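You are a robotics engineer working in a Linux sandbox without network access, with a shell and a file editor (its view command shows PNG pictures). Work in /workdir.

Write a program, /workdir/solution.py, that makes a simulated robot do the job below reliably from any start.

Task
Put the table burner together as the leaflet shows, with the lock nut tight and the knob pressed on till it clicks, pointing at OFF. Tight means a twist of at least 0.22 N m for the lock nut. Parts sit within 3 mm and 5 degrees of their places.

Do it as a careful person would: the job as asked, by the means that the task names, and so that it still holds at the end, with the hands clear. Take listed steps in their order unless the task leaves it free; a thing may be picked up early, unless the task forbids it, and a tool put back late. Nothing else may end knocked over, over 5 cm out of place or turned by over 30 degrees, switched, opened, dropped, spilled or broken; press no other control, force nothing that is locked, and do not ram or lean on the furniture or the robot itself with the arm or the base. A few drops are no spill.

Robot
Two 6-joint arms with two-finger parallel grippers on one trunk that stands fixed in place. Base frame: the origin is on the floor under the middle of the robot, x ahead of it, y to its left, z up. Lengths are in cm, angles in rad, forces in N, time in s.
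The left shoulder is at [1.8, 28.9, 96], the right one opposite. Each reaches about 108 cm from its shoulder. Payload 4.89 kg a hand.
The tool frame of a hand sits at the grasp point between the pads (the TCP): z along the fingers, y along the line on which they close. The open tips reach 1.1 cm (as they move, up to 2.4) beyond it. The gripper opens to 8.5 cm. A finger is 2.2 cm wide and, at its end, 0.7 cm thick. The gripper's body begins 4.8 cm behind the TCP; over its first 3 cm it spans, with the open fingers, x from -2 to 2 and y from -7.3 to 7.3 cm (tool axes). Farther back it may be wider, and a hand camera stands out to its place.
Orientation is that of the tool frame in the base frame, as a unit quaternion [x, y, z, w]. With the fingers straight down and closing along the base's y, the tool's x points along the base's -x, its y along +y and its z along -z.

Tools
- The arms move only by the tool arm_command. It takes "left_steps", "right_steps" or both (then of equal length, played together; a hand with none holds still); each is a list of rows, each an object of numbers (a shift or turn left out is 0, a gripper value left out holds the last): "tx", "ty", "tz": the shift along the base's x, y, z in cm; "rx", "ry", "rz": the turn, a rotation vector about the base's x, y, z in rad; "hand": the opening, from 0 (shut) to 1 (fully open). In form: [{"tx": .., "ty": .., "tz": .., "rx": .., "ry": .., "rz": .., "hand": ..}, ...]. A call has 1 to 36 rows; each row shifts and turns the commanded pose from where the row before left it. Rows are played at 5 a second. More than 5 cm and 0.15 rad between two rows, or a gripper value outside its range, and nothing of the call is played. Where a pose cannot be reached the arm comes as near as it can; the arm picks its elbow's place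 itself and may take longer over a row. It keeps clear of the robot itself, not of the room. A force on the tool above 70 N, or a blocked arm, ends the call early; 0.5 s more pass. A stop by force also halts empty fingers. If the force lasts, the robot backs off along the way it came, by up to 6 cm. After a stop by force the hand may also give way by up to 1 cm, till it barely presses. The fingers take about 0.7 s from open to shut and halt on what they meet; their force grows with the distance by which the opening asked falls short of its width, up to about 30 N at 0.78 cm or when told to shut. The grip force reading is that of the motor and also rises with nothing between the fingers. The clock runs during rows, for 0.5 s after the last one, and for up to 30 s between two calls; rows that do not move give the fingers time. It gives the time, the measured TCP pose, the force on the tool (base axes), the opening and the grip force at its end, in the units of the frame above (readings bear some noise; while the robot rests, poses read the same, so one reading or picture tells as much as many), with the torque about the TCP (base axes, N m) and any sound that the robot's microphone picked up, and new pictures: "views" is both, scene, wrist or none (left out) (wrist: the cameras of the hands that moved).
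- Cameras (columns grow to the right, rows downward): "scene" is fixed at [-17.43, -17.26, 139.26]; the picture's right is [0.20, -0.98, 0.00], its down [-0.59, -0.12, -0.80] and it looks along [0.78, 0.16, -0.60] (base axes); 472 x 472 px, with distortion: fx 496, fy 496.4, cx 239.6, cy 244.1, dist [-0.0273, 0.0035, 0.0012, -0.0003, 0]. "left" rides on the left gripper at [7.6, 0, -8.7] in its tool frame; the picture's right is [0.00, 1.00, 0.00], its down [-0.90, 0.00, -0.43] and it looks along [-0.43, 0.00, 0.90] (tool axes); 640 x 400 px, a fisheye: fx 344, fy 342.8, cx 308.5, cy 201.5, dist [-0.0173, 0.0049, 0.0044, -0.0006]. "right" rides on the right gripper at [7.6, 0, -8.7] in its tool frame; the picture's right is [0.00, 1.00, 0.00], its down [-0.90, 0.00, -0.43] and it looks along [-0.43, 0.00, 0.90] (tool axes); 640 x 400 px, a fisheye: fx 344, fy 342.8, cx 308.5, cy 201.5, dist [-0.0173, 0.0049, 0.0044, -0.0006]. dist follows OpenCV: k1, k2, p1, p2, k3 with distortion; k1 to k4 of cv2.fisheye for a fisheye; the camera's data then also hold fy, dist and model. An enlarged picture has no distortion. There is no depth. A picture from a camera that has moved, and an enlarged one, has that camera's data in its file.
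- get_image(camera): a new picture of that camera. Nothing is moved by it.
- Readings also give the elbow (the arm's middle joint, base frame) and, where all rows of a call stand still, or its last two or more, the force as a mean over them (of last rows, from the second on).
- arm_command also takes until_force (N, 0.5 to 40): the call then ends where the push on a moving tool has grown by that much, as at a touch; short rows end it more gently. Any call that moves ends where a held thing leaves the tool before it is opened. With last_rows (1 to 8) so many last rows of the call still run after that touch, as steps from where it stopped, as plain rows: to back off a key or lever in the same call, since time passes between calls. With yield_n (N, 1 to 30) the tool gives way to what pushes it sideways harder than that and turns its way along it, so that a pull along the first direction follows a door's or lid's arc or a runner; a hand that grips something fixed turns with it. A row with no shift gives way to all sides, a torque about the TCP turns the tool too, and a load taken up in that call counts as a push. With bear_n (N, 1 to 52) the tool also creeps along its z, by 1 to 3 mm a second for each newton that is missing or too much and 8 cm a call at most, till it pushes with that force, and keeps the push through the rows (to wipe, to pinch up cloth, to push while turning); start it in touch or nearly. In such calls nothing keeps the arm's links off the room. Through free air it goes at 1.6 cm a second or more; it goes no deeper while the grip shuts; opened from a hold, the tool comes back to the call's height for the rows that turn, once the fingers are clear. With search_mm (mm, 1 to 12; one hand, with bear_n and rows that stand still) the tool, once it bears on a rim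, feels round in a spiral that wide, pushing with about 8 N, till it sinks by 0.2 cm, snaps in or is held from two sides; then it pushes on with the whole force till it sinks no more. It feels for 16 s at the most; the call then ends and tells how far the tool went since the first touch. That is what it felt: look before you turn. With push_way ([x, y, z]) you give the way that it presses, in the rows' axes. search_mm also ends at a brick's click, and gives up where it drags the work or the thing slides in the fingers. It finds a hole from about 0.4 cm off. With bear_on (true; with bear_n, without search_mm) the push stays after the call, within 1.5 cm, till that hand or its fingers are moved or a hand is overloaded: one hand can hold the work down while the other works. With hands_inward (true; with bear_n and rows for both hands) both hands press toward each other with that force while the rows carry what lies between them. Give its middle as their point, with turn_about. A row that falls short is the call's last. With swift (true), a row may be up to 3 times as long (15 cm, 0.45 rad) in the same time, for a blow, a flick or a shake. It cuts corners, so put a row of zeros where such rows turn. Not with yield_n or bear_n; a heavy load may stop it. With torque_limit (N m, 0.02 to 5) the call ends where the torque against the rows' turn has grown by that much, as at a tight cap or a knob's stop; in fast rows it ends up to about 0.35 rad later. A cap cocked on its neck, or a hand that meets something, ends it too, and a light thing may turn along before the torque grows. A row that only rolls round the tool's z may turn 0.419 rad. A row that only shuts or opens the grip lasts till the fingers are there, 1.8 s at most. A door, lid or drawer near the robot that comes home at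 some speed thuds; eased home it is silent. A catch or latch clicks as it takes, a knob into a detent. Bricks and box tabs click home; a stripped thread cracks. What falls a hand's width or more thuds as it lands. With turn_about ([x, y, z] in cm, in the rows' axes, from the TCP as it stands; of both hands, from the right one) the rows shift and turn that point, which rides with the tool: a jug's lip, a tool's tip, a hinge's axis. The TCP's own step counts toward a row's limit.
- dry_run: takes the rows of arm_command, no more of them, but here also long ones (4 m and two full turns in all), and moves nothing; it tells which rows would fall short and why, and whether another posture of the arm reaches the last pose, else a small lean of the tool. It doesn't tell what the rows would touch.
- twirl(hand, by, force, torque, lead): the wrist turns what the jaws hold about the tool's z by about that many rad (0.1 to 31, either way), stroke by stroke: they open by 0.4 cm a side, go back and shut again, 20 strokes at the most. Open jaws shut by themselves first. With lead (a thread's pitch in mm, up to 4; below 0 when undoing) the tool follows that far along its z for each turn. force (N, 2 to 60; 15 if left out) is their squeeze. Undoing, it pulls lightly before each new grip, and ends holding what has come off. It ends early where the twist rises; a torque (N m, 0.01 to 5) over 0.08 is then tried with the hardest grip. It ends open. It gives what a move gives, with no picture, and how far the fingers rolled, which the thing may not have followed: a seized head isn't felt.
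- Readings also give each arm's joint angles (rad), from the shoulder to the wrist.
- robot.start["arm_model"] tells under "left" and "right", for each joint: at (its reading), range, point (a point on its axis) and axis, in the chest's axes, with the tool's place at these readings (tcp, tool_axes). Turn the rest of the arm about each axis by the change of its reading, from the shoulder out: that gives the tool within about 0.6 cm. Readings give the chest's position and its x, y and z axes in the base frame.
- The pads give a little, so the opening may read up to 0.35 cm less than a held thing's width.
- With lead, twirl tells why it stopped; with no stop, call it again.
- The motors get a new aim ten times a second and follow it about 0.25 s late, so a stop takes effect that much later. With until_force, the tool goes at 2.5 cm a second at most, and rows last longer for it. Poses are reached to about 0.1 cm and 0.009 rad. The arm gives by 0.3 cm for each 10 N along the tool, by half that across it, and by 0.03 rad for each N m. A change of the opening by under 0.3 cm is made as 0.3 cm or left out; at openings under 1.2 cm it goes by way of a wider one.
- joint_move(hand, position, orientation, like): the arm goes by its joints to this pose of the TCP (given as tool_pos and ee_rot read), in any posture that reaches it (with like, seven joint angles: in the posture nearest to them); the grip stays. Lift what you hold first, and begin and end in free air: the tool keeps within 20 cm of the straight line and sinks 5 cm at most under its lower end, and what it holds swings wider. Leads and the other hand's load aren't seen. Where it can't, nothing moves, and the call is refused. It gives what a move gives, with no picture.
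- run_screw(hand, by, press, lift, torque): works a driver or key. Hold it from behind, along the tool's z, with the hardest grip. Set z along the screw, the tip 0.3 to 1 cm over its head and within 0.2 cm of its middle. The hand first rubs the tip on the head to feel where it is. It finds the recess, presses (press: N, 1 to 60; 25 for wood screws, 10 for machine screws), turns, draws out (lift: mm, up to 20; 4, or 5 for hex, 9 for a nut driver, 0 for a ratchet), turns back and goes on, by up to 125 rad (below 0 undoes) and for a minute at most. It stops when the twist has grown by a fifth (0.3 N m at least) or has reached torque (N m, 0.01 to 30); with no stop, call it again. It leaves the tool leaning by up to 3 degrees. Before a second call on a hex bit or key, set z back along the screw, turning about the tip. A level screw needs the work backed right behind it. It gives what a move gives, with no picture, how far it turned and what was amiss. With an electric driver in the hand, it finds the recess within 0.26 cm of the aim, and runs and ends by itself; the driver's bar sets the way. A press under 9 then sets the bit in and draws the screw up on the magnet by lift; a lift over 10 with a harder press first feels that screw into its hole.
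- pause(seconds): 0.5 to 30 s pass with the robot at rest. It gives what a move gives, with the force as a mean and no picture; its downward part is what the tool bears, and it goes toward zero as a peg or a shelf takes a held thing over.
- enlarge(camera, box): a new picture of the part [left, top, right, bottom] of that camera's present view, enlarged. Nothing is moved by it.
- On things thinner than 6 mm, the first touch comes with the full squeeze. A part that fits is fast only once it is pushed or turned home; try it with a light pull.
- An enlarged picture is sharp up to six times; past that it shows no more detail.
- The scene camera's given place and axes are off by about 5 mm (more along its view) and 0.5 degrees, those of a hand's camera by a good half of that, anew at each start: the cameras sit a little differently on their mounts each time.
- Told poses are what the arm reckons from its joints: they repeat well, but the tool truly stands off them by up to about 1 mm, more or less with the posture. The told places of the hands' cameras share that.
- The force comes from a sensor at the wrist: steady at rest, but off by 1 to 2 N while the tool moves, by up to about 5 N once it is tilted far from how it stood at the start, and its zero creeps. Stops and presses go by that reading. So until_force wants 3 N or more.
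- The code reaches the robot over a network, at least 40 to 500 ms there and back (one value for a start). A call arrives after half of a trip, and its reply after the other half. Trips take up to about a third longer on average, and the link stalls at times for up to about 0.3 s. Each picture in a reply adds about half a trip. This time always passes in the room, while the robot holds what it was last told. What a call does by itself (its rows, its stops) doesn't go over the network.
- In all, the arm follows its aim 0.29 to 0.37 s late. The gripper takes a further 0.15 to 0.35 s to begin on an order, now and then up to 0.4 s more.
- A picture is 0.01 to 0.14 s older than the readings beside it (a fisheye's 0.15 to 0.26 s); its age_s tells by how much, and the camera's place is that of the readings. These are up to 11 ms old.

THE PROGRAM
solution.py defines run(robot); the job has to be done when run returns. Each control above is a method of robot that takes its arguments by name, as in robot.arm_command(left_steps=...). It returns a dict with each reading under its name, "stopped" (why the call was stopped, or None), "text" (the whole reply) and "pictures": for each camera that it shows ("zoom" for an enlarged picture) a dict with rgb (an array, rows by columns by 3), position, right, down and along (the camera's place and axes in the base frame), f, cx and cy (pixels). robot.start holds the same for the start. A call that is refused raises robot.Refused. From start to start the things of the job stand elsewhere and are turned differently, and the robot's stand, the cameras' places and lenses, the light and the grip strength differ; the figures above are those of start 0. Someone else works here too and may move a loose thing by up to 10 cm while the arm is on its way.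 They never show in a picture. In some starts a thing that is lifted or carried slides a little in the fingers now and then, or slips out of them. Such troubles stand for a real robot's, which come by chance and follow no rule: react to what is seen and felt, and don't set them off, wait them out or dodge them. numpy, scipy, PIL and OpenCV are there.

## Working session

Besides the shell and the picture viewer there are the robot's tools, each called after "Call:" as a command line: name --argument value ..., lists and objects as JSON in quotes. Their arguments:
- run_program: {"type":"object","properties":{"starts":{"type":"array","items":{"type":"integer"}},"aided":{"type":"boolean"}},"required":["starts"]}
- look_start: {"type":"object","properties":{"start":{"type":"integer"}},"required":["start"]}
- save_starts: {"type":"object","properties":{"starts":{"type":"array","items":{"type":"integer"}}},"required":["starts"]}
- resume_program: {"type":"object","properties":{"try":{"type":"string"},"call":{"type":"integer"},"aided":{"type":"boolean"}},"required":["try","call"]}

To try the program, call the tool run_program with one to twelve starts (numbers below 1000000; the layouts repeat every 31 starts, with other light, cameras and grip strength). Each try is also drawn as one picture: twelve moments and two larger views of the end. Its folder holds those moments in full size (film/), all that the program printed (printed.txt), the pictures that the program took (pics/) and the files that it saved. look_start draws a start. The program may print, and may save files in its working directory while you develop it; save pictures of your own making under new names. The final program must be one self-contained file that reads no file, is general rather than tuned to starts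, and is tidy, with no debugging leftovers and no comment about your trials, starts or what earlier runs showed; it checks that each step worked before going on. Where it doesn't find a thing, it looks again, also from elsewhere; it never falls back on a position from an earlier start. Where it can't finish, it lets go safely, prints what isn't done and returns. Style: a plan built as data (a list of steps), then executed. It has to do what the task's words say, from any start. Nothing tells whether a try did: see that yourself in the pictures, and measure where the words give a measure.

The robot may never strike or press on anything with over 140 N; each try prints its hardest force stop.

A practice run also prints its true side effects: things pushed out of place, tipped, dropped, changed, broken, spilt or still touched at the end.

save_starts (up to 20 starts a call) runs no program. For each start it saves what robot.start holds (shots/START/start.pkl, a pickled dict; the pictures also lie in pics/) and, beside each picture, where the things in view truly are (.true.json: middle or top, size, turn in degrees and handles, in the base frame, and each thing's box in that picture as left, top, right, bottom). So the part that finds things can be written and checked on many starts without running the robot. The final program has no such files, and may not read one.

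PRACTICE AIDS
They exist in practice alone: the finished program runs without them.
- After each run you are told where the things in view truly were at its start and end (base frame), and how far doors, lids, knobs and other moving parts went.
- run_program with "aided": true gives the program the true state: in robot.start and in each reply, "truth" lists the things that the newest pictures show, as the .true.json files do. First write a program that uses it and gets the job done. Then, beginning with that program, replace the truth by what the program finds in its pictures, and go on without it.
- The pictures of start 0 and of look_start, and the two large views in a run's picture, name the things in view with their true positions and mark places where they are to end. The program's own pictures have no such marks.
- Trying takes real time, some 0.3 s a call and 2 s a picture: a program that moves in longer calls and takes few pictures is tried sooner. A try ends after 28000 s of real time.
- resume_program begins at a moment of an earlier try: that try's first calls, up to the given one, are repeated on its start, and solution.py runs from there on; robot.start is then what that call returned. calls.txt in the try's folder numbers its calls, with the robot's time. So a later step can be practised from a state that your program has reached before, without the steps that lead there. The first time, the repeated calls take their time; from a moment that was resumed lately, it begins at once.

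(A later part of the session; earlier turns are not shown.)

```bash
cd /workdir && cat work/build.sh && wc -l src/*.py work/debug.py && cat src/a_geometry.py
```

```text
#!/bin/sh
# build.sh [final | state.pkl]
cd /workdir; cat src/[a-z]_*.py > solution.py
if [ "$1" != final ]; then cat work/debug.py >> solution.py; fi
case "$1" in *.pkl) python3 -c "
import base64,pickle,sys
b=open('$1','rb').read(); print('resume at call',pickle.loads(b)['call'])
open('solution.py','a').write('_RESUME = %r\n'%base64.b64encode(b))";; esac
python3 -c "import ast;ast.parse(open('/workdir/solution.py').read())" && wc -l solution.py
  322 src/a_geometry.py
  287 src/b_vision.py
  107 src/c_arm.py
   39 src/d_plan.py
  247 src/e_job.py
   83 work/debug.py
 1085 total
"""Puts the table burner together with the right hand, guided by that hand's camera.

Lengths are in cm, angles in degrees unless named otherwise, poses are 4 x 4 matrices.
"""
from dataclasses import dataclass, replace

import cv2
import numpy as np
from scipy.optimize import least_squares
from scipy.spatial.transform import Rotation

# ---------------------------------------------------------------------------------------------
# Poses
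# ---------------------------------------------------------------------------------------------

DOWN = np.diag([-1.0, 1.0, -1.0, 1.0])


def shift(x=0.0, y=0.0, z=0.0):
    pose = np.eye(4)
    pose[:3, 3] = x, y, z
    return pose


def turn(axis, degrees):
    pose = np.eye(4)
    pose[:3, :3] = Rotation.from_euler(axis, degrees, degrees=True).as_matrix()
    return pose


def twist(values):
    """The pose(s) of a shift followed by a rotation vector in degrees."""
    values = np.asarray(values, float)
    pose = np.tile(np.eye(4), values.shape[:-1] + (1, 1))
    pose[..., :3, :3] = Rotation.from_rotvec(np.radians(values[..., 3:])).as_matrix()
    pose[..., :3, 3] = values[..., :3]
    return pose


def untwist(pose):
    return np.r_[pose[:3, 3], np.degrees(Rotation.from_matrix(pose[:3, :3]).as_rotvec())]


def inverse(pose):
    return np.linalg.inv(pose)


def varied(pose, frame, values):
    """The pose(s) after a twist that is given in the axes of the frame."""
    return frame @ twist(values) @ (inverse(frame) @ pose)


def apply(pose, points):
    return np.asarray(points, float) @ np.swapaxes(pose[..., :3, :3], -1, -2) + (
        pose[:3, 3] if pose.ndim == 2 else pose[:, None, :3, 3])


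def place(pose):
    return pose[:3, 3].copy()


def moved_to(pose, point):
    return shift(*(np.asarray(point) - place(pose))) @ pose


def heading(pose):
    return np.degrees(np.arctan2(pose[1, 0], pose[0, 0]))


def lean(pose):
    return np.degrees(np.arccos(np.clip(pose[2, 2], -1, 1)))


def yaw(tool):
    """How far a hand is turned about the upright, within the span that the wrist covers."""
    return (np.degrees(np.arctan2(-tool[0, 1], tool[1, 1])) + 155) % 360 - 155


def between(start, goal, share):
    """A tool pose on the way between two, turning only within the wrist's span."""
    first, last = (turn("z", -yaw(pose)) @ moved_to(pose, (0, 0, 0)) for pose in (start, goal))
    tilted = first @ twist(untwist(inverse(first) @ last) * share)
    turned = turn("z", yaw(start) + share * (yaw(goal) - yaw(start))) @ tilted
    return moved_to(turned, place(start) + share * (place(goal) - place(start)))


def raised(pose, height):
    return shift(z=max(0.0, height - pose[2, 3])) @ pose


def wrap(degrees):
    return (degrees + 180.0) % 360.0 - 180.0


def apart(a, b):
    """The level distance between two poses."""
    return float(np.linalg.norm(a[:2, 3] - b[:2, 3]))


# ---------------------------------------------------------------------------------------------
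# Shapes: the edges that show in a picture and the solid that hides them
# ---------------------------------------------------------------------------------------------

def circle(radius, z, count=None, centre=(0.0, 0.0)):
    """Edge samples of a level circle, each a point and a tangent."""
    angle = np.linspace(0, 2 * np.pi, count or int(36 + 9 * radius), endpoint=False)
    cos, sin, zero = np.cos(angle), np.sin(angle), np.zeros_like(angle)
    return np.c_[centre[0] + radius * cos, centre[1] + radius * sin, zero + z, -sin, cos, zero]


def line(start, end, gap=0.2):
    start, end = np.array(start, float), np.array(end, float)
    length = np.linalg.norm(end - start)
    count = max(2, round(length / gap))
    margin = min(0.3, 0.15 / length)
    points = start + np.linspace(margin, 1 - margin, count)[:, None] * (end - start)
    return np.c_[points, np.tile((end - start) / length, (count, 1))]


def loop(corners, gap=0.2):
    return np.vstack([line(a, b, gap) for a, b in zip(corners, corners[1:] + corners[:1])])


def rectangle(x, y, z):
    return [(x, y, z), (-x, y, z), (-x, -y, z), (x, -y, z)]


def carried(pose, edges):
    return np.c_[apply(pose, edges[:, :3]), edges[:, 3:] @ pose[:3, :3].T]


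class Section:
    """A polygon in a plane that tells which points lie inside it."""
    GRID = 0.02

    def __init__(self, corners):
        corners = np.array(corners, float)
        self.low = corners.min(0) - 0.1
        cells = np.round((corners - self.low) / self.GRID).astype(np.int32)
        mask = np.zeros(cells.max(0)[::-1] + 5, np.uint8)
        cv2.fillPoly(mask, [cells], 1)
        self.mask = cv2.erode(mask, np.ones((3, 3), np.uint8)).astype(bool)

    def holds(self, a, b):
        column = np.clip(np.round((a - self.low[0]) / self.GRID), 0, self.mask.shape[1] - 1)
        row = np.clip(np.round((b - self.low[1]) / self.GRID), 0, self.mask.shape[0] - 1)
        return self.mask[row.astype(int), column.astype(int)]


class Round:
    """A turned part, by its profile of (radius, height) corners; its origin is under its middle."""
    symmetric = True

    def __init__(self, profile, rims, colour, face):
        self.section = Section([(r if r else -0.1, z) for r, z in profile])
        self.radius, self.height = np.max(profile, axis=0)
        self.edges = np.vstack([circle(*profile[index]) for index in rims])
        self.colour = colour
        self.face = np.vstack([circle(r, z, 9)[:, :3] for r, z in face])
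        self.middle = np.array([0.0, 0.0, self.height / 2])
        self.boxes = None

    def holds(self, points):
        return self.section.holds(np.hypot(points[..., 0], points[..., 1]), points[..., 2])

    def distance(self, points):
        return np.maximum(np.hypot(points[:, 0], points[:, 1]) - self.radius, points[:, 2] - self.height)


def box_distance(points, middle, half):
    return (np.abs(points - middle) - half).max(-1)


class Support:
    """An L-shaped pan support; its origin is under its leg and its arm points along x."""
    symmetric = False
    colour = "black"
    HALF = 0.6
    OUTLINE = [(-1.0, 0.0), (-1.0, 6.9), (-0.85, 7.25), (-0.5, 7.4), (5.7, 7.4), (5.8, 7.3), (5.8, 6.5),
               (5.7, 6.42), (1.35, 5.75), (1.0, 5.35), (1.0, 0.0)]

    def __init__(self):
        self.section = Section(self.OUTLINE)
        sides = [loop([(x, y, z) for x, z in self.OUTLINE], 0.25) for y in (-self.HALF, self.HALF)]
        across = [line((x, -self.HALF, z), (x, self.HALF, z), 0.05)
                  for x, z in [(-1.0, 0.0), (1.0, 0.0), (5.77, 7.37)]]
        self.edges = np.vstack(sides + across)
        self.face = np.array([(x, 0.0, 7.4) for x in np.linspace(0, 5.2, 8)]
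                             + [(-1.0, 0.0, z) for z in np.linspace(2.6, 6.4, 6)])
        self.middle = np.array([2.0, 0.0, 4.4])
        self.radius, self.height = 4.6, 7.4

    def holds(self, points):
        return (np.abs(points[..., 1]) < self.HALF - 0.02) & self.section.holds(points[..., 0], points[..., 2])

    def distance(self, points):
        return box_distance(points, (2.4, 0, 3.7), (3.4, self.HALF, 3.7))


class Block:
    """The drying block; its origin is on the table under the middle of its row of slots."""
    symmetric = False
    colour = "wood"
    SLOTS = [shift(0.0, y, 0.6) @ turn("y", 2.0) for y in (-6.6, -2.2, 2.2, 6.6)]
    MIDDLE, HALF = np.array([1.1, 0.0, 1.2]), np.array([3.0, 8.8, 1.2])

    def __init__(self):
        boxes = [loop(rectangle(3.0, 8.8, z), 0.4) for z in (0.0, 2.4)]
        self.edges = carried(shift(1.1), np.vstack(boxes))
        self.face = np.array([(x, y, 2.4) for x in (-1.4, 1.0, 3.4) for y in (-8.2, -4.4, 0.0, 4.4, 8.2)])
        self.middle = np.array([1.5, 0.0, 4.0])
        self.radius, self.height = 10.5, 2.4

    def holds(self, points):
        return self.distance(points) < -0.02

    def distance(self, points):
        return box_distance(points, self.MIDDLE, self.HALF)


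class Body:
    """The burner body; its origin is on its top plate under the stem, and OFF lies along y."""
    symmetric = False
    colour = "black"
    HEIGHT = 6.0
    SPINDLE = shift(0.0, -12.82, 0.0)
    SOCKET_TOP = 1.8
    SOCKETS = [turn("z", angle) @ shift(10.5) @ turn("z", 180) for angle in (135, -135, 45, -45)]
    MIDDLE, HALF = np.array([0.0, -2.5, -3.0]), np.array([11.5, 13.5, 3.0])
    BOSS = [(-0.1, 0.0), (2.97, 0.0), (2.97, 0.63), (2.8, 0.8), (0.9, 0.8), (0.9, 2.2), (0.7, 2.4),
            (0.7, 3.45), (0.55, 3.6), (-0.1, 3.6)]

    def __init__(self):
        self.section = Section(self.BOSS)
        outer, inner = (1.452, 1.052), (1.035, 0.635)
        socket = np.vstack([loop(rectangle(*outer, self.SOCKET_TOP)), loop(rectangle(*inner, self.SOCKET_TOP), 0.3),
                            loop(rectangle(*outer, 0.0), 0.3)]
                           + [line((x, y, 0.0), (x, y, z), 0.4) for x, y, z in rectangle(*outer, self.SOCKET_TOP)])
        self.edges = np.vstack([carried(pose, socket) for pose in self.SOCKETS]
                               + [circle(2.8, 0.8), circle(0.55, 3.6, 20),
                                  circle(0.9, 0.13, 30, self.SPINDLE[:2, 3])])
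        self.face = np.vstack([apply(pose, rectangle(1.2, 0.8, self.SOCKET_TOP)) for pose in self.SOCKETS])
        self.middle = np.zeros(3)
        self.radius, self.height = 12.0, 3.6

    def holds(self, points):
        inside = box_distance(points, self.MIDDLE, self.HALF) < -0.03
        inside |= self.section.holds(np.hypot(points[..., 0], points[..., 1]), points[..., 2])
        x, y = np.abs(points[..., 0]), np.abs(points[..., 1])
        along, across = np.abs((x + y) * 0.5 ** 0.5 - 10.5), np.abs(x - y) * 0.5 ** 0.5
        return inside | ((along < 1.43) & (across < 1.03) & ((along > 1.06) | (across > 0.66))
                         & (np.abs(points[..., 2] - 0.89) < 0.89))

    def distance(self, points):
        solids = [(self.MIDDLE, self.HALF), ((0, 0, 1.8), (0.9, 0.9, 1.8)), ((0, -12.8, 0.7), (0.4, 0.4, 0.7)),
                  ((0, 12.0, -3.0), (7.0, 1.5, 0.8))]
        sockets = [box_distance(apply(inverse(pose), points), (0, 0, 0.9), (1.45, 1.05, 0.9)) for pose in self.SOCKETS]
        return np.min([box_distance(points, *solid) for solid in solids] + sockets, axis=0)


def fingertip(width):
    """How far the fingertips reach beyond the TCP at this opening."""
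    return 2.42 - 5.715 * (1 - np.sqrt(1 - ((width / 2 - 0.62) / 5.715) ** 2))


class Gripper:
    """The hand at one opening, in the tool's frame."""

    def __init__(self, width):
        self.half, self.tip = width / 2, fingertip(width)

    def holds(self, points):
        x, y, back = np.abs(points[..., 0]), np.abs(points[..., 1]) - self.half, self.tip - points[..., 2]
        finger = (x < 1.2) & (y > -0.05) & (y < 1.5) & (back > -0.1)
        link = (x < 2.1) & (back > 3.7) & (y < 2.4 + 0.8 * (back - 3.7)) & (y > -0.1 - 0.8 * np.maximum(back - 4.8, 0))
        return finger | (link & (y < 6.5)) | ((x < 3.7) & (y + self.half < 4.4) & (points[..., 2] < -7.0))

    def surface(self):
        """Points on the outside of the fingers, the links, the palm and the camera."""
        finger = [(x, self.half + y, self.tip - back) for x in np.linspace(-1.1, 1.1, 5)
                  for y, back in [(0, 0), (0.7, 0), (1.35, 0.7), (1.35, 2.0), (1.4, 3.7)]]
        link = [(x, self.half + y, self.tip - back) for x in (-2, 0, 2) for y, back in [(2.4, 4.2), (4.5, 7), (6, 9)]]
        palm = [(x, y, -7.0) for x in (-3.7, 3.7) for y in (0, 2, 4)]
        camera = [(x, y, -7.0) for x in (6.0, 8.0, 10.0) for y in (0, 2.5)]
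        half = np.array(finger + link + palm + camera)
        return np.vstack([half, half * (1, -1, 1)])


SHAPES = {
    "body": Body(),
    "block": Block(),
    "pan support": Support(),
    "drip dish": Round([(3.07, 0), (3.07, 0.25), (7.7, 0.6), (8.0, 0.8), (8.0, 1.4), (8.31, 1.4), (8.31, 0.6),
                        (7.9, 0.25), (4.0, 0)], [1, 4, 5], "blue", [(4.5, 0.35), (6.5, 0.5)]),
    "burner base": Round([(0.94, 0), (0.94, 0.5), (4.91, 0.5), (4.91, 1.9), (5.0, 2.0), (5.41, 2.0), (5.41, 0.3),
                          (5.1, 0)], [1, 2, 4, 5, 6], "grey", [(2.0, 0.5), (3.5, 0.5)]),
    "lock nut": Round([(0.95, 0), (0.95, 1.2), (1.53, 1.2), (1.59, 1.1), (1.59, 0.1), (1.53, 0)],
                      [0, 1, 2, 4], "orange", [(1.15, 1.2), (1.3, 1.2)]),
    "small flame crown": Round([(0.75, 0.1), (0.75, 1.2), (1.3, 1.2), (1.3, 1.9), (1.4, 2.0), (1.9, 2.0), (1.9, 0.4),
                                (1.6, 0), (0.85, 0)], [0, 1, 3, 4, 5, 6], "brass", [(1.5, 2.0), (1.7, 2.0)]),
    "small enamel disc": Round([(0, 0), (0, 1.5), (1.9, 1.5), (2.1, 1.3), (2.1, 0.62), (1.22, 0.62), (1.22, 0)],
                               [2, 3, 4], "black", [(0.8, 1.5), (1.6, 1.5)]),
    "large flame crown": Round([(3.6, 0), (3.6, 2.0), (3.7, 2.1), (5.6, 2.1), (5.6, 0.7), (4.8, 0.7), (4.8, 0)],
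                               [0, 2, 3, 4], "brass", [(4.2, 2.1), (5.1, 2.1)]),
    "enamel ring": Round([(3.0, 0), (3.0, 1.3), (3.2, 1.5), (5.5, 1.5), (5.7, 1.3), (5.7, 0.6), (3.48, 0.6),
                          (3.48, 0)], [0, 1, 2, 3, 4, 5], "black", [(3.8, 1.5), (5.0, 1.5)]),
    "gas knob": Round([(0, 0), (0, 2.3), (1.3, 2.3), (1.5, 2.1), (1.6, 0.6), (1.8, 0.4), (1.8, 0)],
                      [2, 3, 5, 6], "black", [(0.7, 2.3), (1.1, 2.3)]),
}


@dataclass
class Thing:
    """A shape at a pose, with how well the last picture bore that out (0 to 1)."""
    shape: object
    pose: np.ndarray
    match: float = 0.0

    def middle(self):
        return apply(self.pose, self.shape.middle)
```

```bash
cd /workdir && cat src/b_vision.py
```

```text
# ---------------------------------------------------------------------------------------------
# Seeing: shapes are laid over the edges and colours of a picture
# ---------------------------------------------------------------------------------------------

def camera_pose(picture):
    pose = np.eye(4)
    axes = np.c_[picture["right"], picture["down"], picture["along"]]
    pose[:3, :3] = Rotation.from_matrix(axes).as_matrix()
    pose[:3, 3] = picture["position"]
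    return pose


class Lens:
    def __init__(self, picture):
        self.focal = np.array([picture["f"], picture.get("fy", picture["f"])])
        self.centre = np.array([picture["cx"], picture["cy"]])
        self.fisheye = picture["dist"] if picture.get("model") == "fisheye" else None
        self.size = np.array(picture["rgb"].shape[1::-1])

    def project(self, points):
        if self.fisheye is None:
            return points[..., :2] / np.maximum(points[..., 2:], 0.1) * self.focal + self.centre
        radius = np.hypot(points[..., 0], points[..., 1]) + 1e-9
        angle = np.arctan2(radius, points[..., 2])
        bent = angle * np.polyval(np.r_[self.fisheye[::-1], 1.0], angle ** 2)
        return points[..., :2] * (bent / radius)[..., None] * self.focal + self.centre


class View:
    """A picture of the hand camera, with the hand as it stood."""
    WAYS = 8

    def __init__(self, picture, mount, hand):
        self.lens, self.told, self.hand = Lens(picture), camera_pose(picture), hand
        self.camera = self.told @ mount
        self.image = cv2.GaussianBlur(picture["rgb"].astype(np.float32), (0, 0), 0.8)
        sample = self.image[::4, ::4].reshape(-1, 3)
        self.white = np.median(sample[sample[:, 2] >= np.percentile(sample[:, 2], 75)], axis=0)
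        self.maps = {}

    def project(self, points):
        return self.lens.project(apply(inverse(self.camera), points))

    def scale(self, point):
        """Pixels to a cm at this point."""
        return self.lens.focal[0] / np.linalg.norm(point - place(self.camera))

    def inside(self, pixels):
        return np.all((pixels > 3) & (pixels < self.lens.size - 4), axis=-1)

    def cells(self, pixels):
        cell = np.clip(np.round(pixels), 0, self.lens.size - 1).astype(int)
        return cell[..., 1], cell[..., 0]

    def sees(self, points, things):
        """Which of the points are in the picture and hidden neither by the things nor by the hand."""
        rays = place(self.camera) - points
        length = np.linalg.norm(rays, axis=1, keepdims=True)
        steps = np.r_[np.arange(0.08, 3, 0.08), np.arange(3, 14, 0.2)]
        near = points[:, None] + np.minimum(steps, length)[..., None] * (rays / length)[:, None]
        free = self.inside(self.project(points))
        for thing in things:
            free &= ~thing.shape.holds(apply(inverse(thing.pose), near)).any(1)
        far = place(self.camera) - np.minimum(np.arange(3, 18, 0.2), length)[..., None] * (rays / length)[:, None]
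        return free & ~self.hand.shape.holds(apply(inverse(self.hand.pose), far)).any(1)

    def coloured(self, colour):
        """Where the picture has this colour, as judged against its white."""
        if colour not in self.maps:
            tone = np.log(self.image / self.white + 0.05)
            warm, red = tone[..., 0] - tone[..., 2], tone[..., 0] - tone[..., 1]
            light = np.exp(tone[..., 1])
            self.maps[colour] = {
                "blue": lambda: warm < -0.4,
                "brass": lambda: ((warm > 0.45) & (red < 0.36 * warm) & (light > 0.25))
                | ((self.image[..., 1] > 238) & (light > 1.1)),
                "orange": lambda: (warm > 0.45) & (red > 0.36 * warm) & (red < 0.85 * warm),
                "wood": lambda: (warm > 0.25) & (warm < 0.95) & (red > 0.2 * warm) & (red < 0.6 * warm),
                "grey": lambda: (np.abs(warm + 0.08) < 0.25) & (light > 0.35),
                "black": lambda: (light < 0.62) & (np.abs(warm + 0.1) < 0.42),
            }[colour]()
        return self.maps[colour]

    def edge_maps(self, tolerance):
        """For each of WAYS directions, how strong an edge lies within about `tolerance` pixels."""
        if "edges" not in self.maps:
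            dx, dy = (cv2.Sobel(self.image, cv2.CV_32F, *order) / 8 for order in ((1, 0), (0, 1)))
            cos, sin = (dx * dx - dy * dy).mean(2), (2 * dx * dy).mean(2)
            size = np.hypot(cos, sin) ** 0.5 / (self.image.mean(2) + 25)
            normal = np.arctan2(sin, cos) / 2
            column, row = np.meshgrid(*(np.arange(n, dtype=np.float32) for n in self.lens.size))
            crest = np.ones(size.shape, bool)
            for side in (-1, 1):
                crest &= size >= cv2.remap(size, column + side * np.cos(normal), row + side * np.sin(normal),
                                           cv2.INTER_LINEAR)
            strength = edge_strength(size) * crest
            self.maps["edges"] = [strength * np.cos(normal - np.pi * way / self.WAYS) ** 16
                                  for way in range(self.WAYS)]
        reach = max(1, round(tolerance))
        if reach not in self.maps:
            disc = cv2.getStructuringElement(cv2.MORPH_ELLIPSE, (2 * reach + 1,) * 2)
            self.maps[reach] = np.array([cv2.GaussianBlur(cv2.dilate(way.astype(np.float32), disc), (0, 0), reach * 0.7)
                                         for way in self.maps["edges"]])
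        return self.maps[reach]

    def edge_score(self, poses, edges, tolerance):
        """How well the edges fit the picture at each of the poses."""
        relative = inverse(self.camera) @ poses
        pixels = self.lens.project(apply(relative, edges[:, :3]))
        ahead = self.lens.project(apply(relative, edges[:, :3] + 0.05 * edges[:, 3:])) - pixels
        way = np.round(np.arctan2(-ahead[..., 0], ahead[..., 1]) / np.pi * self.WAYS).astype(int) % self.WAYS
        return (self.edge_maps(tolerance)[(way,) + self.cells(pixels)] * self.inside(pixels)).mean(-1)

    def crossings(self, pixels, normals, reach):
        """Offsets and strengths of the edges met along each normal."""
        offsets = np.arange(-reach - 1, reach + 1.01, 0.5)
        profile = 0
        for aside in (-1.5, 0, 1.5):
            at = pixels[:, None] + offsets[:, None] * normals[:, None] + aside * (normals[:, None, ::-1] * (1, -1))
            at = at.astype(np.float32)
            profile = profile + cv2.remap(self.image, at[..., 0], at[..., 1], cv2.INTER_LINEAR,
                                          borderMode=cv2.BORDER_REPLICATE) / 3
        slope = np.sqrt(np.square(profile[:, 2:] - profile[:, :-2]).mean(2))
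        before, here, after = slope[:, :-2], slope[:, 1:-1], slope[:, 2:]
        peak = (here > before) & (here >= after)
        fine = 0.25 * (before - after) / np.minimum(before - 2 * here + after, -1e-6) * peak
        return offsets[2:-2] + fine, peak * edge_strength(here / (profile[:, 2:-2].mean(2) + 25))


def edge_strength(contrast):
    return np.clip((contrast - 0.012) / 0.035, 0, 1)


def visible_edges(view, thing, others):
    edges = thing.shape.edges
    return edges[view.sees(apply(thing.pose, edges[:, :3]), [thing] + list(others))]


def colour_share(view, thing, others=()):
    """The share of the thing's visible face that has its colour."""
    points = apply(thing.pose, thing.shape.face)
    points = points[view.sees(points, others)]
    if len(points) < 3:
        return 0.0
    return float(view.coloured(thing.shape.colour)[view.cells(view.project(points))].mean())


def refine(views, thing, spread, others=(), frame=None, start=None, widths=(4, 2, 1.2, 0.8), mount_spread=None):
    """Fits the thing's pose, and if asked the camera's mount, to the edges in the views.

    `spread` is how far the pose may differ from the thing's, along and about the axes of `frame`
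    (its own, if left out). Returns the fitted thing and the change of the mount.
    """
    frame = thing.pose if frame is None else frame
    prior = np.r_[spread, np.zeros(6) if mount_spread is None else mount_spread]
    free = np.flatnonzero(prior)
    stiffness = np.diag(prior[free] ** -2.0)
    state = np.r_[np.zeros(6) if start is None else start, np.zeros(6)]
    shown = [visible_edges(view, replace(thing, pose=varied(thing.pose, frame, state[:6])), others) for view in views]
    sights = [(view, edges) for view, edges in zip(views, shown) if len(edges)]
    if sum(map(len, shown)) < 12:
        return replace(thing, match=0.0), np.eye(4)

    def pixels(values, ahead=0.0):
        pose = varied(thing.pose, frame, values[:6])
        return [view.lens.project(apply(inverse(view.camera @ twist(values[6:])) @ pose,
                                        edges[:, :3] + ahead * edges[:, 3:])) for view, edges in sights]

    for width in widths:
        now = pixels(state)
        normals = [(b - a)[:, ::-1] * (1, -1) for a, b in zip(now, pixels(state, 0.02))]
        normals = [n / (np.linalg.norm(n, axis=1, keepdims=True) + 1e-12) for n in normals]
        found = [view.crossings(p, n, int(3 * width) + 1) for (view, _), p, n in zip(sights, now, normals)]
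        offset, strength = (np.vstack(part) for part in zip(*found))
        slopes = np.array([((np.vstack(pixels(state + 1e-3 * np.eye(12)[i])) - np.vstack(now))
                            * np.vstack(normals)).sum(1) / 1e-3 for i in free]).T
        step = np.zeros(len(free))
        for _ in range(8):
            pull = strength * np.exp(-0.5 * ((offset - (slopes @ step)[:, None]) / width) ** 2)
            total = pull.sum(1)
            aim, weight = (pull * offset).sum(1) / (total + 1e-9), total / (total + 0.2) / (2 + width)
            step = np.linalg.solve(slopes.T @ (slopes * weight[:, None]) + stiffness,
                                   slopes.T @ (weight * aim) - stiffness @ state[free])
        state[free] += step
    close = np.sqrt(strength) * np.exp(-0.5 * ((offset - (slopes @ step)[:, None]) / 1.3) ** 2)
    return Thing(thing.shape, varied(thing.pose, frame, state[:6]), float(close.max(1).mean())), twist(state[6:])


def track(view, thing, spread, others=(), frame=None):
    """Finds the thing near its pose: tries many poses within the spread and refines the best."""
    spread, frame = np.array(spread, float), thing.pose if frame is None else frame
    edges = visible_edges(view, thing, others)
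    if len(edges) < 12:
        return replace(thing, match=0.0)
    edges = edges[::max(1, len(edges) // 120)]
    random = np.random.default_rng(0)
    sway = max(spread[:3].max(), np.radians(spread[3:].max()) * thing.shape.radius)
    tolerance = np.clip(view.scale(thing.middle()) * sway / 12, 1, 7)
    trials = random.normal(size=(3000, 6)) * spread * random.uniform(0.2, 1.2, (3000, 1))
    starts = [np.zeros(6)]
    score = view.edge_score(varied(thing.pose, frame, trials), edges, tolerance)
    for _ in range(4):
        best = trials[score.argmax()]
        nearby = best + random.normal(size=(300, 6)) * spread / 6
        starts.append(nearby[view.edge_score(varied(thing.pose, frame, nearby), edges, tolerance).argmax()])
        score[np.linalg.norm((trials - best) / np.maximum(spread, 1e-9), axis=1) < 0.6] = 0
    widths = (1.5 * tolerance + 1, tolerance / 2 + 1, 1.5, 1.0)
    fits = [refine([view], thing, spread, others, frame, start, widths)[0] for start in starts]
    best = max(fits, key=lambda fit: fit.match)
    start = untwist(inverse(frame) @ best.pose @ inverse(thing.pose) @ frame)
    return refine([view], thing, spread, others, frame, start, (1.2, 0.8))[0]


def search(view, shape, height, headings=(0.0,), others=(), count=3):
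    """The best places in the whole view for the shape standing upright at this height."""
    pitch = 0.3 if shape.symmetric else 0.6
    eye = place(view.camera)
    x, y = np.meshgrid(np.arange(15, 105, pitch), np.arange(-35, 30, pitch))
    spots = np.c_[x.ravel(), y.ravel(), np.full(x.size, height)]
    spots = spots[view.inside(view.project(spots + shape.middle * (0, 0, 1)))]
    painted = view.coloured(shape.colour)
    tolerance = view.lens.focal[0] / (eye[2] - height) * pitch * 0.5
    upper = shape.edges[shape.edges[:, 2] > (shape.height - 0.25 if shape.symmetric else 1.0)]
    upper = upper[::max(1, len(upper) // 50)]
    poses, scores = [], []
    for angle in headings:
        turned = turn("z", angle)
        face = apply(turned, shape.face)
        kept = spots[painted[view.cells(view.project(spots[:, None] + face[::5]))].mean(1) > 0.2]
        share = painted[view.cells(view.project(kept[:, None] + face))].mean(1)
        kept, share = kept[share > 0.35], share[share > 0.35]
        trial = np.tile(turned, (len(kept), 1, 1))
        trial[:, :3, 3] = kept
        poses.append(trial)
        scores.append(view.edge_score(trial, upper, tolerance) * (0.5 + 0.5 * share))
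    poses, scores = np.vstack(poses), np.concatenate(scores)
    spread = (0.5, 0.5, 0.4, 0, 0, 0 if shape.symmetric else 4)
    found = []
    while len(found) < count and len(scores) and scores.max() > 0.15:
        pose = poses[scores.argmax()]
        scores[np.linalg.norm(poses[:, :2, 3] - pose[:2, 3], axis=1) < 1.5] = 0
        thing = refine([view], Thing(shape, pose), spread, others, widths=(2 * tolerance, tolerance, 1.0))[0]
        seen = len(visible_edges(view, thing, others)) / len(shape.edges)
        trust = (0.5 + 0.5 * colour_share(view, thing, others)) * min(1.0, seen / 0.45)
        found.append(replace(thing, match=thing.match * trust))
    return sorted(found, key=lambda thing: -thing.match)


def calibrate(views, body):
    """The body and the change of the camera's mount that agree with all the views."""
    fits = [track(view, body, (0.8, 0.8, 0.8, 1.0, 1.0, 1.5)) for view in views]
    pairs = [(view, fit) for view, fit in zip(views, fits) if fit.match > 0.5]
    if len(pairs) < 4:
        return replace(body, match=0.0), np.eye(4)

    def misfit(values):
        pose, mount = body.pose @ twist(values[:6]), twist(values[6:])
        gaps = [apply(view.camera @ mount @ inverse(view.camera) @ fit.pose, body.shape.face)
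                - apply(pose, body.shape.face) for view, fit in pairs]
        return np.r_[np.ravel(gaps), 0.02 * values]

    values = least_squares(misfit, np.zeros(12), loss="soft_l1", f_scale=0.1).x
    mount = twist(values[6:])
    for view in views:
        view.camera = view.camera @ mount
    body, rest = refine(views, replace(body, pose=body.pose @ twist(values[:6])), (0.5, 0.5, 0.5, 0.3, 0.3, 1.0),
                        widths=(3, 1.5, 1.0, 0.8), mount_spread=(0.3, 0.3, 0.3, 0.5, 0.5, 0.5))
    return body, mount @ rest


def marked(view, knob):
    """The knob, turned so that its y axis runs along its white mark."""
    angles = np.arange(-180, 180, 0.5)
    radii = np.linspace(0.35, 1.1, 8)
    rays = np.c_[-np.sin(np.radians(angles)), np.cos(np.radians(angles)), 0 * angles]
    points = apply(knob.pose, (rays[:, None] * radii[:, None] + (0, 0, knob.shape.height)).reshape(-1, 3))
    light = view.image[view.cells(view.project(points))].mean(1).reshape(len(angles), -1)
    sides = np.maximum(np.roll(light, 60, axis=0), np.roll(light, -60, axis=0))
    stripe = np.median(light - sides, axis=1)
    if stripe.max() < 12:
        return replace(knob, match=0.0)
    peak = angles[stripe.argmax()]
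    offsets = wrap(angles - peak)
    weights = np.maximum(stripe - stripe.max() / 2, 0) * (np.abs(offsets) < 25)
    return replace(knob, pose=knob.pose @ turn("z", peak + np.average(offsets, weights=weights)))
```

```bash
cd /workdir && cat src/c_arm.py src/d_plan.py src/e_job.py
```

```text
# ---------------------------------------------------------------------------------------------
# Moving
# ---------------------------------------------------------------------------------------------

OPEN = 8.53


class Trouble(Exception):
    """An attempt went wrong; another one may mend it."""


def tool_pose(reading, side):
    pose = shift(*reading[side + "_tool_pos"])
    pose[:3, :3] = Rotation.from_quat(reading[side + "_ee_rot"]).as_matrix()
    return pose


def rows_along(start, path, stride):
    """The rows that lead in straight lines through the poses of the path."""
    rows = []
    for goal in path:
        way = np.r_[place(goal) - place(start), Rotation.from_matrix(goal[:3, :3] @ start[:3, :3].T).as_rotvec()]
        count = int(np.ceil(max(np.linalg.norm(way[:3]) / stride, np.linalg.norm(way[3:]) / 0.14, 1)))
        rows += [dict(zip(("tx", "ty", "tz", "rx", "ry", "rz"), map(float, way / count))) for _ in range(count)]
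        start = goal
    return rows


def still(count):
    return [{"tz": 0.0} for _ in range(count)]


class Arm:
    """The right arm with its hand and camera."""

    def __init__(self, robot):
        self.robot, self.reading = robot, robot.start
        picture = robot.start["pictures"]["right"]
        self.lens = Lens(picture)
        self.eye = inverse(self.pose) @ camera_pose(picture)
        self.mount = np.eye(4)

    @property
    def pose(self):
        return tool_pose(self.reading, "right")

    @property
    def width(self):
        return self.reading["right_width"]

    def play(self, rows, **options):
        """Plays the rows and tells why they were stopped, if they were."""
        for first in range(0, len(rows), 36):
            self.reading = self.robot.arm_command(right_steps=rows[first:first + 36], **options)
            if self.reading["stopped"]:
                return self.reading["stopped"]
        return None

    def move(self, *path, stride=4.5, width=None):
        """Goes through free air and comes to rest."""
        rows = rows_along(self.pose, path, stride) + still(2)
        if width is not None:
            rows[0]["hand"] = float(np.clip(width / OPEN, 0, 1))
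        stopped = self.play(rows)
        if stopped:
            raise Trouble(f"a move was stopped: {stopped}")

    def feel(self, goal, force=5.0, stride=0.3):
        """Goes gently towards the goal and tells whether it touched something on the way."""
        return self.play(rows_along(self.pose, [goal], stride) + still(1), until_force=force) is not None

    def grip(self, width):
        self.play([{"hand": float(np.clip(width / OPEN, 0, 1))}] + still(1))

    def twirl(self, **options):
        self.reading = self.robot.twirl(hand="right", **options)
        return self.reading

    def reaches(self, *path):
        return "short" not in self.robot.dry_run(right_steps=rows_along(self.pose, path, 30.0)[:36])["text"]

    def look(self, points=None):
        """A view of all that the camera sees, or one enlarged around these points."""
        box = None
        if points is not None:
            pixels = self.lens.project(apply(inverse(self.pose @ self.eye @ self.mount), points))
            low, high = np.maximum(pixels.min(0) - 12, 0), np.minimum(pixels.max(0) + 12, self.lens.size)
            if min(high - low) > 20 and max(high - low) < 340:
                box = [int(value) for value in (*low, *high)]
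        if box:
            picture = self.robot.enlarge(camera="right", box=box)["pictures"]["zoom"]
        else:
            picture = self.robot.get_image(camera="right")["pictures"]["right"]
        return View(picture, self.mount, Thing(Gripper(self.width), self.pose))

    def aimed_at(self, point, distance, angle=0.0, pitch=0.0):
        """The tool pose that has the point in the middle of the picture."""
        pose = turn("z", angle) @ turn("y", -pitch) @ DOWN
        return shift(*(point - apply(pose @ self.eye, (0, 0, distance)))) @ pose


def park_left_arm(robot):
    start = tool_pose(robot.start, "left")
    rows = rows_along(start, [shift(z=18) @ start, moved_to(start, (35, 50, 125))], 4.5)
    robot.arm_command(left_steps=rows[:36])


# ---------------------------------------------------------------------------------------------
# The plan
# ---------------------------------------------------------------------------------------------

@dataclass(frozen=True)
class Grip:
    """How a part is held: the opening, the fingertips' height on it and their way from its axis."""
    width: float
    tips: float
    aside: float = 0.0
    play: float = 1.0


@dataclass(frozen=True, eq=False)
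class Step:
    """A part, its seat on the body, the way from first touch to that seat and how it is made fast."""
    part: str
    seat: np.ndarray
    depth: float
    grip: Grip
    finish: str = "rest"

    @property
    def shape(self):
        return SHAPES[self.part]


PLAN = [
    Step("drip dish", shift(z=0.0), 3.6, Grip(0.3, 0.7, aside=8.15)),
    Step("burner base", shift(z=0.8), 2.8, Grip(0.55, 0.9, aside=5.13)),
    Step("lock nut", shift(z=1.3), 2.3, Grip(3.17, 0.35), "screw"),
    Step("small flame crown", shift(z=2.5), 1.1, Grip(3.81, 0.8)),
    Step("small enamel disc", shift(z=3.88), 0.62, Grip(4.2, 0.6)),
    Step("large flame crown", shift(z=2.1), 0.7, Grip(2.11, 1.1, aside=4.5, play=0.2)),
    Step("enamel ring", shift(z=3.6), 0.6, Grip(2.88, 0.8, aside=4.25, play=0.2)),
    Step("gas knob", Body.SPINDLE @ shift(z=0.2), 1.2, Grip(3.23, 0.7), "click"),
] + [Step("pan support", socket, 1.8, Grip(1.21, 5.2), "press") for socket in Body.SOCKETS]


# ---------------------------------------------------------------------------------------------
# Doing it
# ---------------------------------------------------------------------------------------------

TABLE_GUESS = 74.0
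LOOKOUTS = [shift(x, y, z) @ turn("z", angle) @ DOWN for x, y, z, angle in [
    (52, -6, 104, 0), (30, -7, 103, 0), (72, -6, 101, 0), (70, -20, 102, 25), (42, -18, 102, 60), (62, 4, 104, -50)]]
CALIBRATION = [(0, 25), (100, 5), (50, -15), (-50, -15), (-100, 5)]
ATTEMPTS = 6
GOOD = 0.62


def around(thing, margin):
    """Points that take in the thing with a margin."""
    points = apply(thing.pose, thing.shape.edges[::3, :3])
    return np.vstack([points + step for step in np.vstack([np.eye(3), -np.eye(3)]) * margin])


class Job:
    def __init__(self, robot):
        self.robot, self.arm = robot, Arm(robot)
        self.body = None
        self.loose = {}
        self.supports = []
        self.done = []
        self.hold = None
        self.last_place = None

    # --- what is where ---

    @property
    def table(self):
        return self.body.pose[2, 3] - Body.HEIGHT

    def seated(self, step):
        return Thing(step.shape, self.body.pose @ step.seat)

    def held(self):
        return replace(self.hold, pose=self.arm.pose @ self.hold.pose)

    def things(self, but=None):
        things = [self.body, *map(self.seated, self.done), *self.loose.values(), *self.supports]
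        return [thing for thing in things if thing is not but]

    def room(self, points, but=None):
        """How far the points stay from all known things."""
        return min(thing.shape.distance(apply(inverse(thing.pose), points)).min() for thing in self.things(but))

    def examine(self, thing, spread, margin=1.0, frame=None):
        view = self.arm.look(around(thing, margin))
        seen = track(view, thing, spread, self.things(thing), frame)
        return marked(view, seen) if thing.shape is SHAPES["gas knob"] else seen

    def travel(self, goal, width=None, margin=2.5):
        """Goes to the goal, as high as it takes for the hand and its load to pass over everything."""
        start = self.arm.pose
        points = Gripper(self.arm.width if width is None else width).surface()
        if self.hold:
            points = np.vstack([points, apply(self.hold.pose, self.hold.shape.edges[::3, :3])])
        for height in self.table + np.arange(8, 28):
            path = [between(raised(start, height), raised(goal, height), share) for share in np.linspace(0, 1, 25)]
            if self.room(np.vstack([apply(pose, points) for pose in path])) > margin:
                break
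        path = path[::12]
        for index in (0, -1):
            if np.hypot(path[index][0, 3] - 6, path[index][1, 3] + 42) > 88:
                path[index] = shift(x=-0.5 * (path[index][2, 3] - (start, goal)[index][2, 3])) @ path[index]
        self.arm.move(*path, goal, stride=3.0 if self.hold else 4.5, width=width)

    # --- getting ready ---

    def prepare(self):
        park_left_arm(self.robot)
        self.arm.move(LOOKOUTS[0], width=OPEN)
        view = self.arm.look()
        body = search(view, SHAPES["body"], TABLE_GUESS + Body.HEIGHT, range(-20, 21, 5))[0]
        views = []
        for angle, pitch in CALIBRATION:
            self.arm.move(self.arm.aimed_at(place(body.pose), 28, angle, pitch))
            views.append(self.arm.look(around(body, 0.5)))
        self.body, self.arm.mount = calibrate(views + [view], body)
        self.survey([step.part for step in PLAN if step.shape.symmetric] + ["block"], LOOKOUTS[1:] + LOOKOUTS[:1])
        self.supports = [Thing(SHAPES["pan support"], self.loose["block"].pose @ slot) for slot in Block.SLOTS]

    def survey(self, names, lookouts):
        missing = list(names)
        for lookout in lookouts:
            if missing:
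                self.travel(lookout, OPEN)
                view = self.arm.look()
                missing = [name for name in missing if not self.spot(name, view)]
        return not missing

    def spot(self, name, view):
        shape = SHAPES[name]
        guesses = search(view, shape, self.table, (0,) if shape.symmetric else range(-30, 31, 5), self.things())
        for guess in guesses:
            near = np.linalg.norm(place(guess.pose) - place(view.camera)) < 50
            if guess.match > 0.4 and near and self.room(guess.middle()[None]) > 0:
                seen = self.examine(guess, (0.5, 0.5, 0.1, 0, 0, 0 if shape.symmetric else 3))
                if seen.match > GOOD:
                    self.loose[name] = seen
                    return True
        return False

    # --- picking up ---

    def grasps(self, step, thing):
        """The tool poses that can take the thing, the handiest first."""
        grip = step.grip
        if not thing.shape.symmetric:
            return [thing.pose @ shift(0.4, 0, 6.3) @ turn("y", -pitch) @ DOWN @ shift(z=-1.2)
                    for pitch in range(22, 43, 4)]
        upright = moved_to(np.eye(4), place(thing.pose))
        angles = sorted(range(-90, 91, 15), key=abs)
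        return [upright @ turn("z", angle) @ shift(0, -side * grip.aside, grip.tips + fingertip(grip.width)) @ DOWN
                for side in (1, -1) for angle in angles]

    def pick(self, step):
        if step.shape.symmetric:
            if step.part not in self.loose:
                near = self.arm.aimed_at(np.r_[self.last_place[:2], self.table], 36) if self.last_place is not None else LOOKOUTS[0]
                if not self.survey([step.part], [near] + LOOKOUTS):
                    raise RuntimeError(f"the {step.part} is not to be seen")
            thing = self.loose[step.part]
            spread = (0.6, 0.6, 0.03, 0, 0, 0)
        else:
            thing = max(self.supports, key=lambda support: support.pose[1, 3])
            spread = (0.5, 0.3, 0.1, 1.5, 2.5, 3)
        opening = step.grip.width + 1.4
        grasps = self.grasps(step, thing)
        if step.shape.symmetric:
            choice = int(np.argmax([min(self.room(apply(grasp, Gripper(opening).surface()), thing), 0.6) for grasp in grasps]))
        else:
            choice = next((index for index, grasp in enumerate(grasps) if self.arm.reaches(shift(z=5) @ grasp)), -1)
        self.travel(shift(z=4.5) @ grasps[choice], opening)
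        seen = self.examine(thing, spread)
        self.last_place = place(thing.pose)
        self.loose.pop(step.part, None)
        if seen.match < GOOD - 0.1:
            raise Trouble(f"the {step.part} is not where it was")
        grasp = self.grasps(step, seen)[choice]
        self.arm.move(shift(z=step.shape.height - step.grip.tips + 0.5) @ grasp)
        if self.arm.feel(grasp, stride=0.5):
            raise Trouble("the fingers met something")
        self.arm.grip(0.0)
        if abs(self.arm.width - step.grip.width) > 0.25:
            self.arm.grip(opening)
            raise Trouble("the grip is wrong")
        self.hold = replace(seen, pose=inverse(self.arm.pose) @ seen.pose)
        self.supports = [support for support in self.supports if support is not thing]
        self.arm.move(shift(z=3.0) @ self.arm.pose, stride=0.6)

    # --- putting on ---

    def tool_for(self, pose):
        """The tool pose that brings the held part to this pose."""
        goal = pose @ inverse(self.hold.pose)
        if self.hold.shape.symmetric and self.hold.shape is not SHAPES["gas knob"]:
            goal = pose @ turn("z", -yaw(goal)) @ inverse(self.hold.pose)
        return goal

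    def check_hold(self, step):
        if self.hold and abs(self.arm.width - step.grip.width) > min(0.6, 0.7 * step.grip.width):
            self.last_place, self.hold = place(self.held().pose), None
            raise Trouble(f"the {step.part} has slipped out of the fingers")

    def measure_hold(self, step):
        self.check_hold(step)
        tool = self.arm.pose
        pinch = tool @ shift(z=fingertip(step.grip.width) - (0.5 if step.shape.symmetric else 1.2))
        spread = np.array((0.15, 0.06, 0.15, 3 if step.grip.aside else 1, 3, 1) if step.shape.symmetric
                          else (0.25, 0.05, 0.25, 0.3, 2, 0.3))
        seen = self.examine(self.held(), spread, 0.4, pinch)
        if seen.match < 0.75:
            wide = self.examine(self.held(), spread * (4, 2, 4, 4, 4, 2), 1.5, pinch)
            seen = max(seen, wide, key=lambda thing: thing.match - 0.05 * (thing is wide))
        self.hold = replace(seen, pose=inverse(tool) @ seen.pose)

    def gap(self, step):
        return untwist(inverse(self.seated(step).pose) @ self.held().pose)

    def insert(self, step):
        seat = self.seated(step).pose
        if step.grip.play < 0.5:
            seat = shift(y=-0.06) @ seat
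        self.measure_hold(step)
        over = max(step.depth, 3.3 if step.grip.play < 0.5 else 0)
        self.travel(self.tool_for(shift(z=over + 2.0 + step.grip.aside / 5) @ seat), margin=1.5 + step.grip.aside / 5)
        self.measure_hold(step)
        mouth = shift(z=step.depth + 0.5) @ seat
        self.arm.move(self.tool_for(mouth), stride=1.5)
        self.measure_hold(step)
        self.arm.feel(self.tool_for(shift(z=-0.3) @ seat))
        note("gap", step.part, self.gap(step))
        self.measure_hold(step)
        gap = self.gap(step)
        note("gap seen", gap)
        if step.finish == "screw":
            self.arm.grip(step.grip.width + 0.8)
            self.hold = None
            self.arm.move(moved_to(DOWN, (*seat[:2, 3], self.arm.pose[2, 3])))
            for _ in range(3):
                if "torque asked" in self.arm.twirl(by=31, lead=1.5, torque=0.33)["text"]:
                    break
        if step.finish == "click":
            self.arm.feel(self.tool_for(shift(z=-1.5) @ seat), force=30)
            note("gap", step.part, self.gap(step))
        if step.finish == "press" and gap[2] > 0.3:
            self.arm.play(still(2), bear_n=10, search_mm=3, push_way=[0, 0, -1])
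            note("gap", step.part, self.gap(step))

    def release(self, step):
        self.arm.grip(step.grip.width + step.grip.play)
        self.hold = None
        self.arm.move(shift(z=4) @ self.arm.pose, stride=1.0)

    def confirm(self, step):
        seat = self.seated(step)
        if step.shape.symmetric:
            self.arm.move(self.arm.aimed_at(seat.middle(), 24), width=OPEN)
        seen = self.examine(seat, (0.2, 0.2, 0.3, 3, 3, 0 if step.shape.symmetric else 2))
        note("confirm", step.part, untwist(inverse(seat.pose) @ seen.pose), seen.match)
        self.done.append(step)

    def carry_out(self, step):
        for _ in range(ATTEMPTS):
            try:
                self.check_hold(step)
                if not self.hold:
                    self.pick(step)
                self.insert(step)
                self.release(step)
                self.confirm(step)
                return
            except Trouble as trouble:
                print(trouble)
        raise RuntimeError("gave up")


def run(robot):
    job = Job(robot)
    job.prepare()
    for step in PLAN[len(job.done):]:
        job.carry_out(step)
    job.travel(LOOKOUTS[0])
    job.arm.look()
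```

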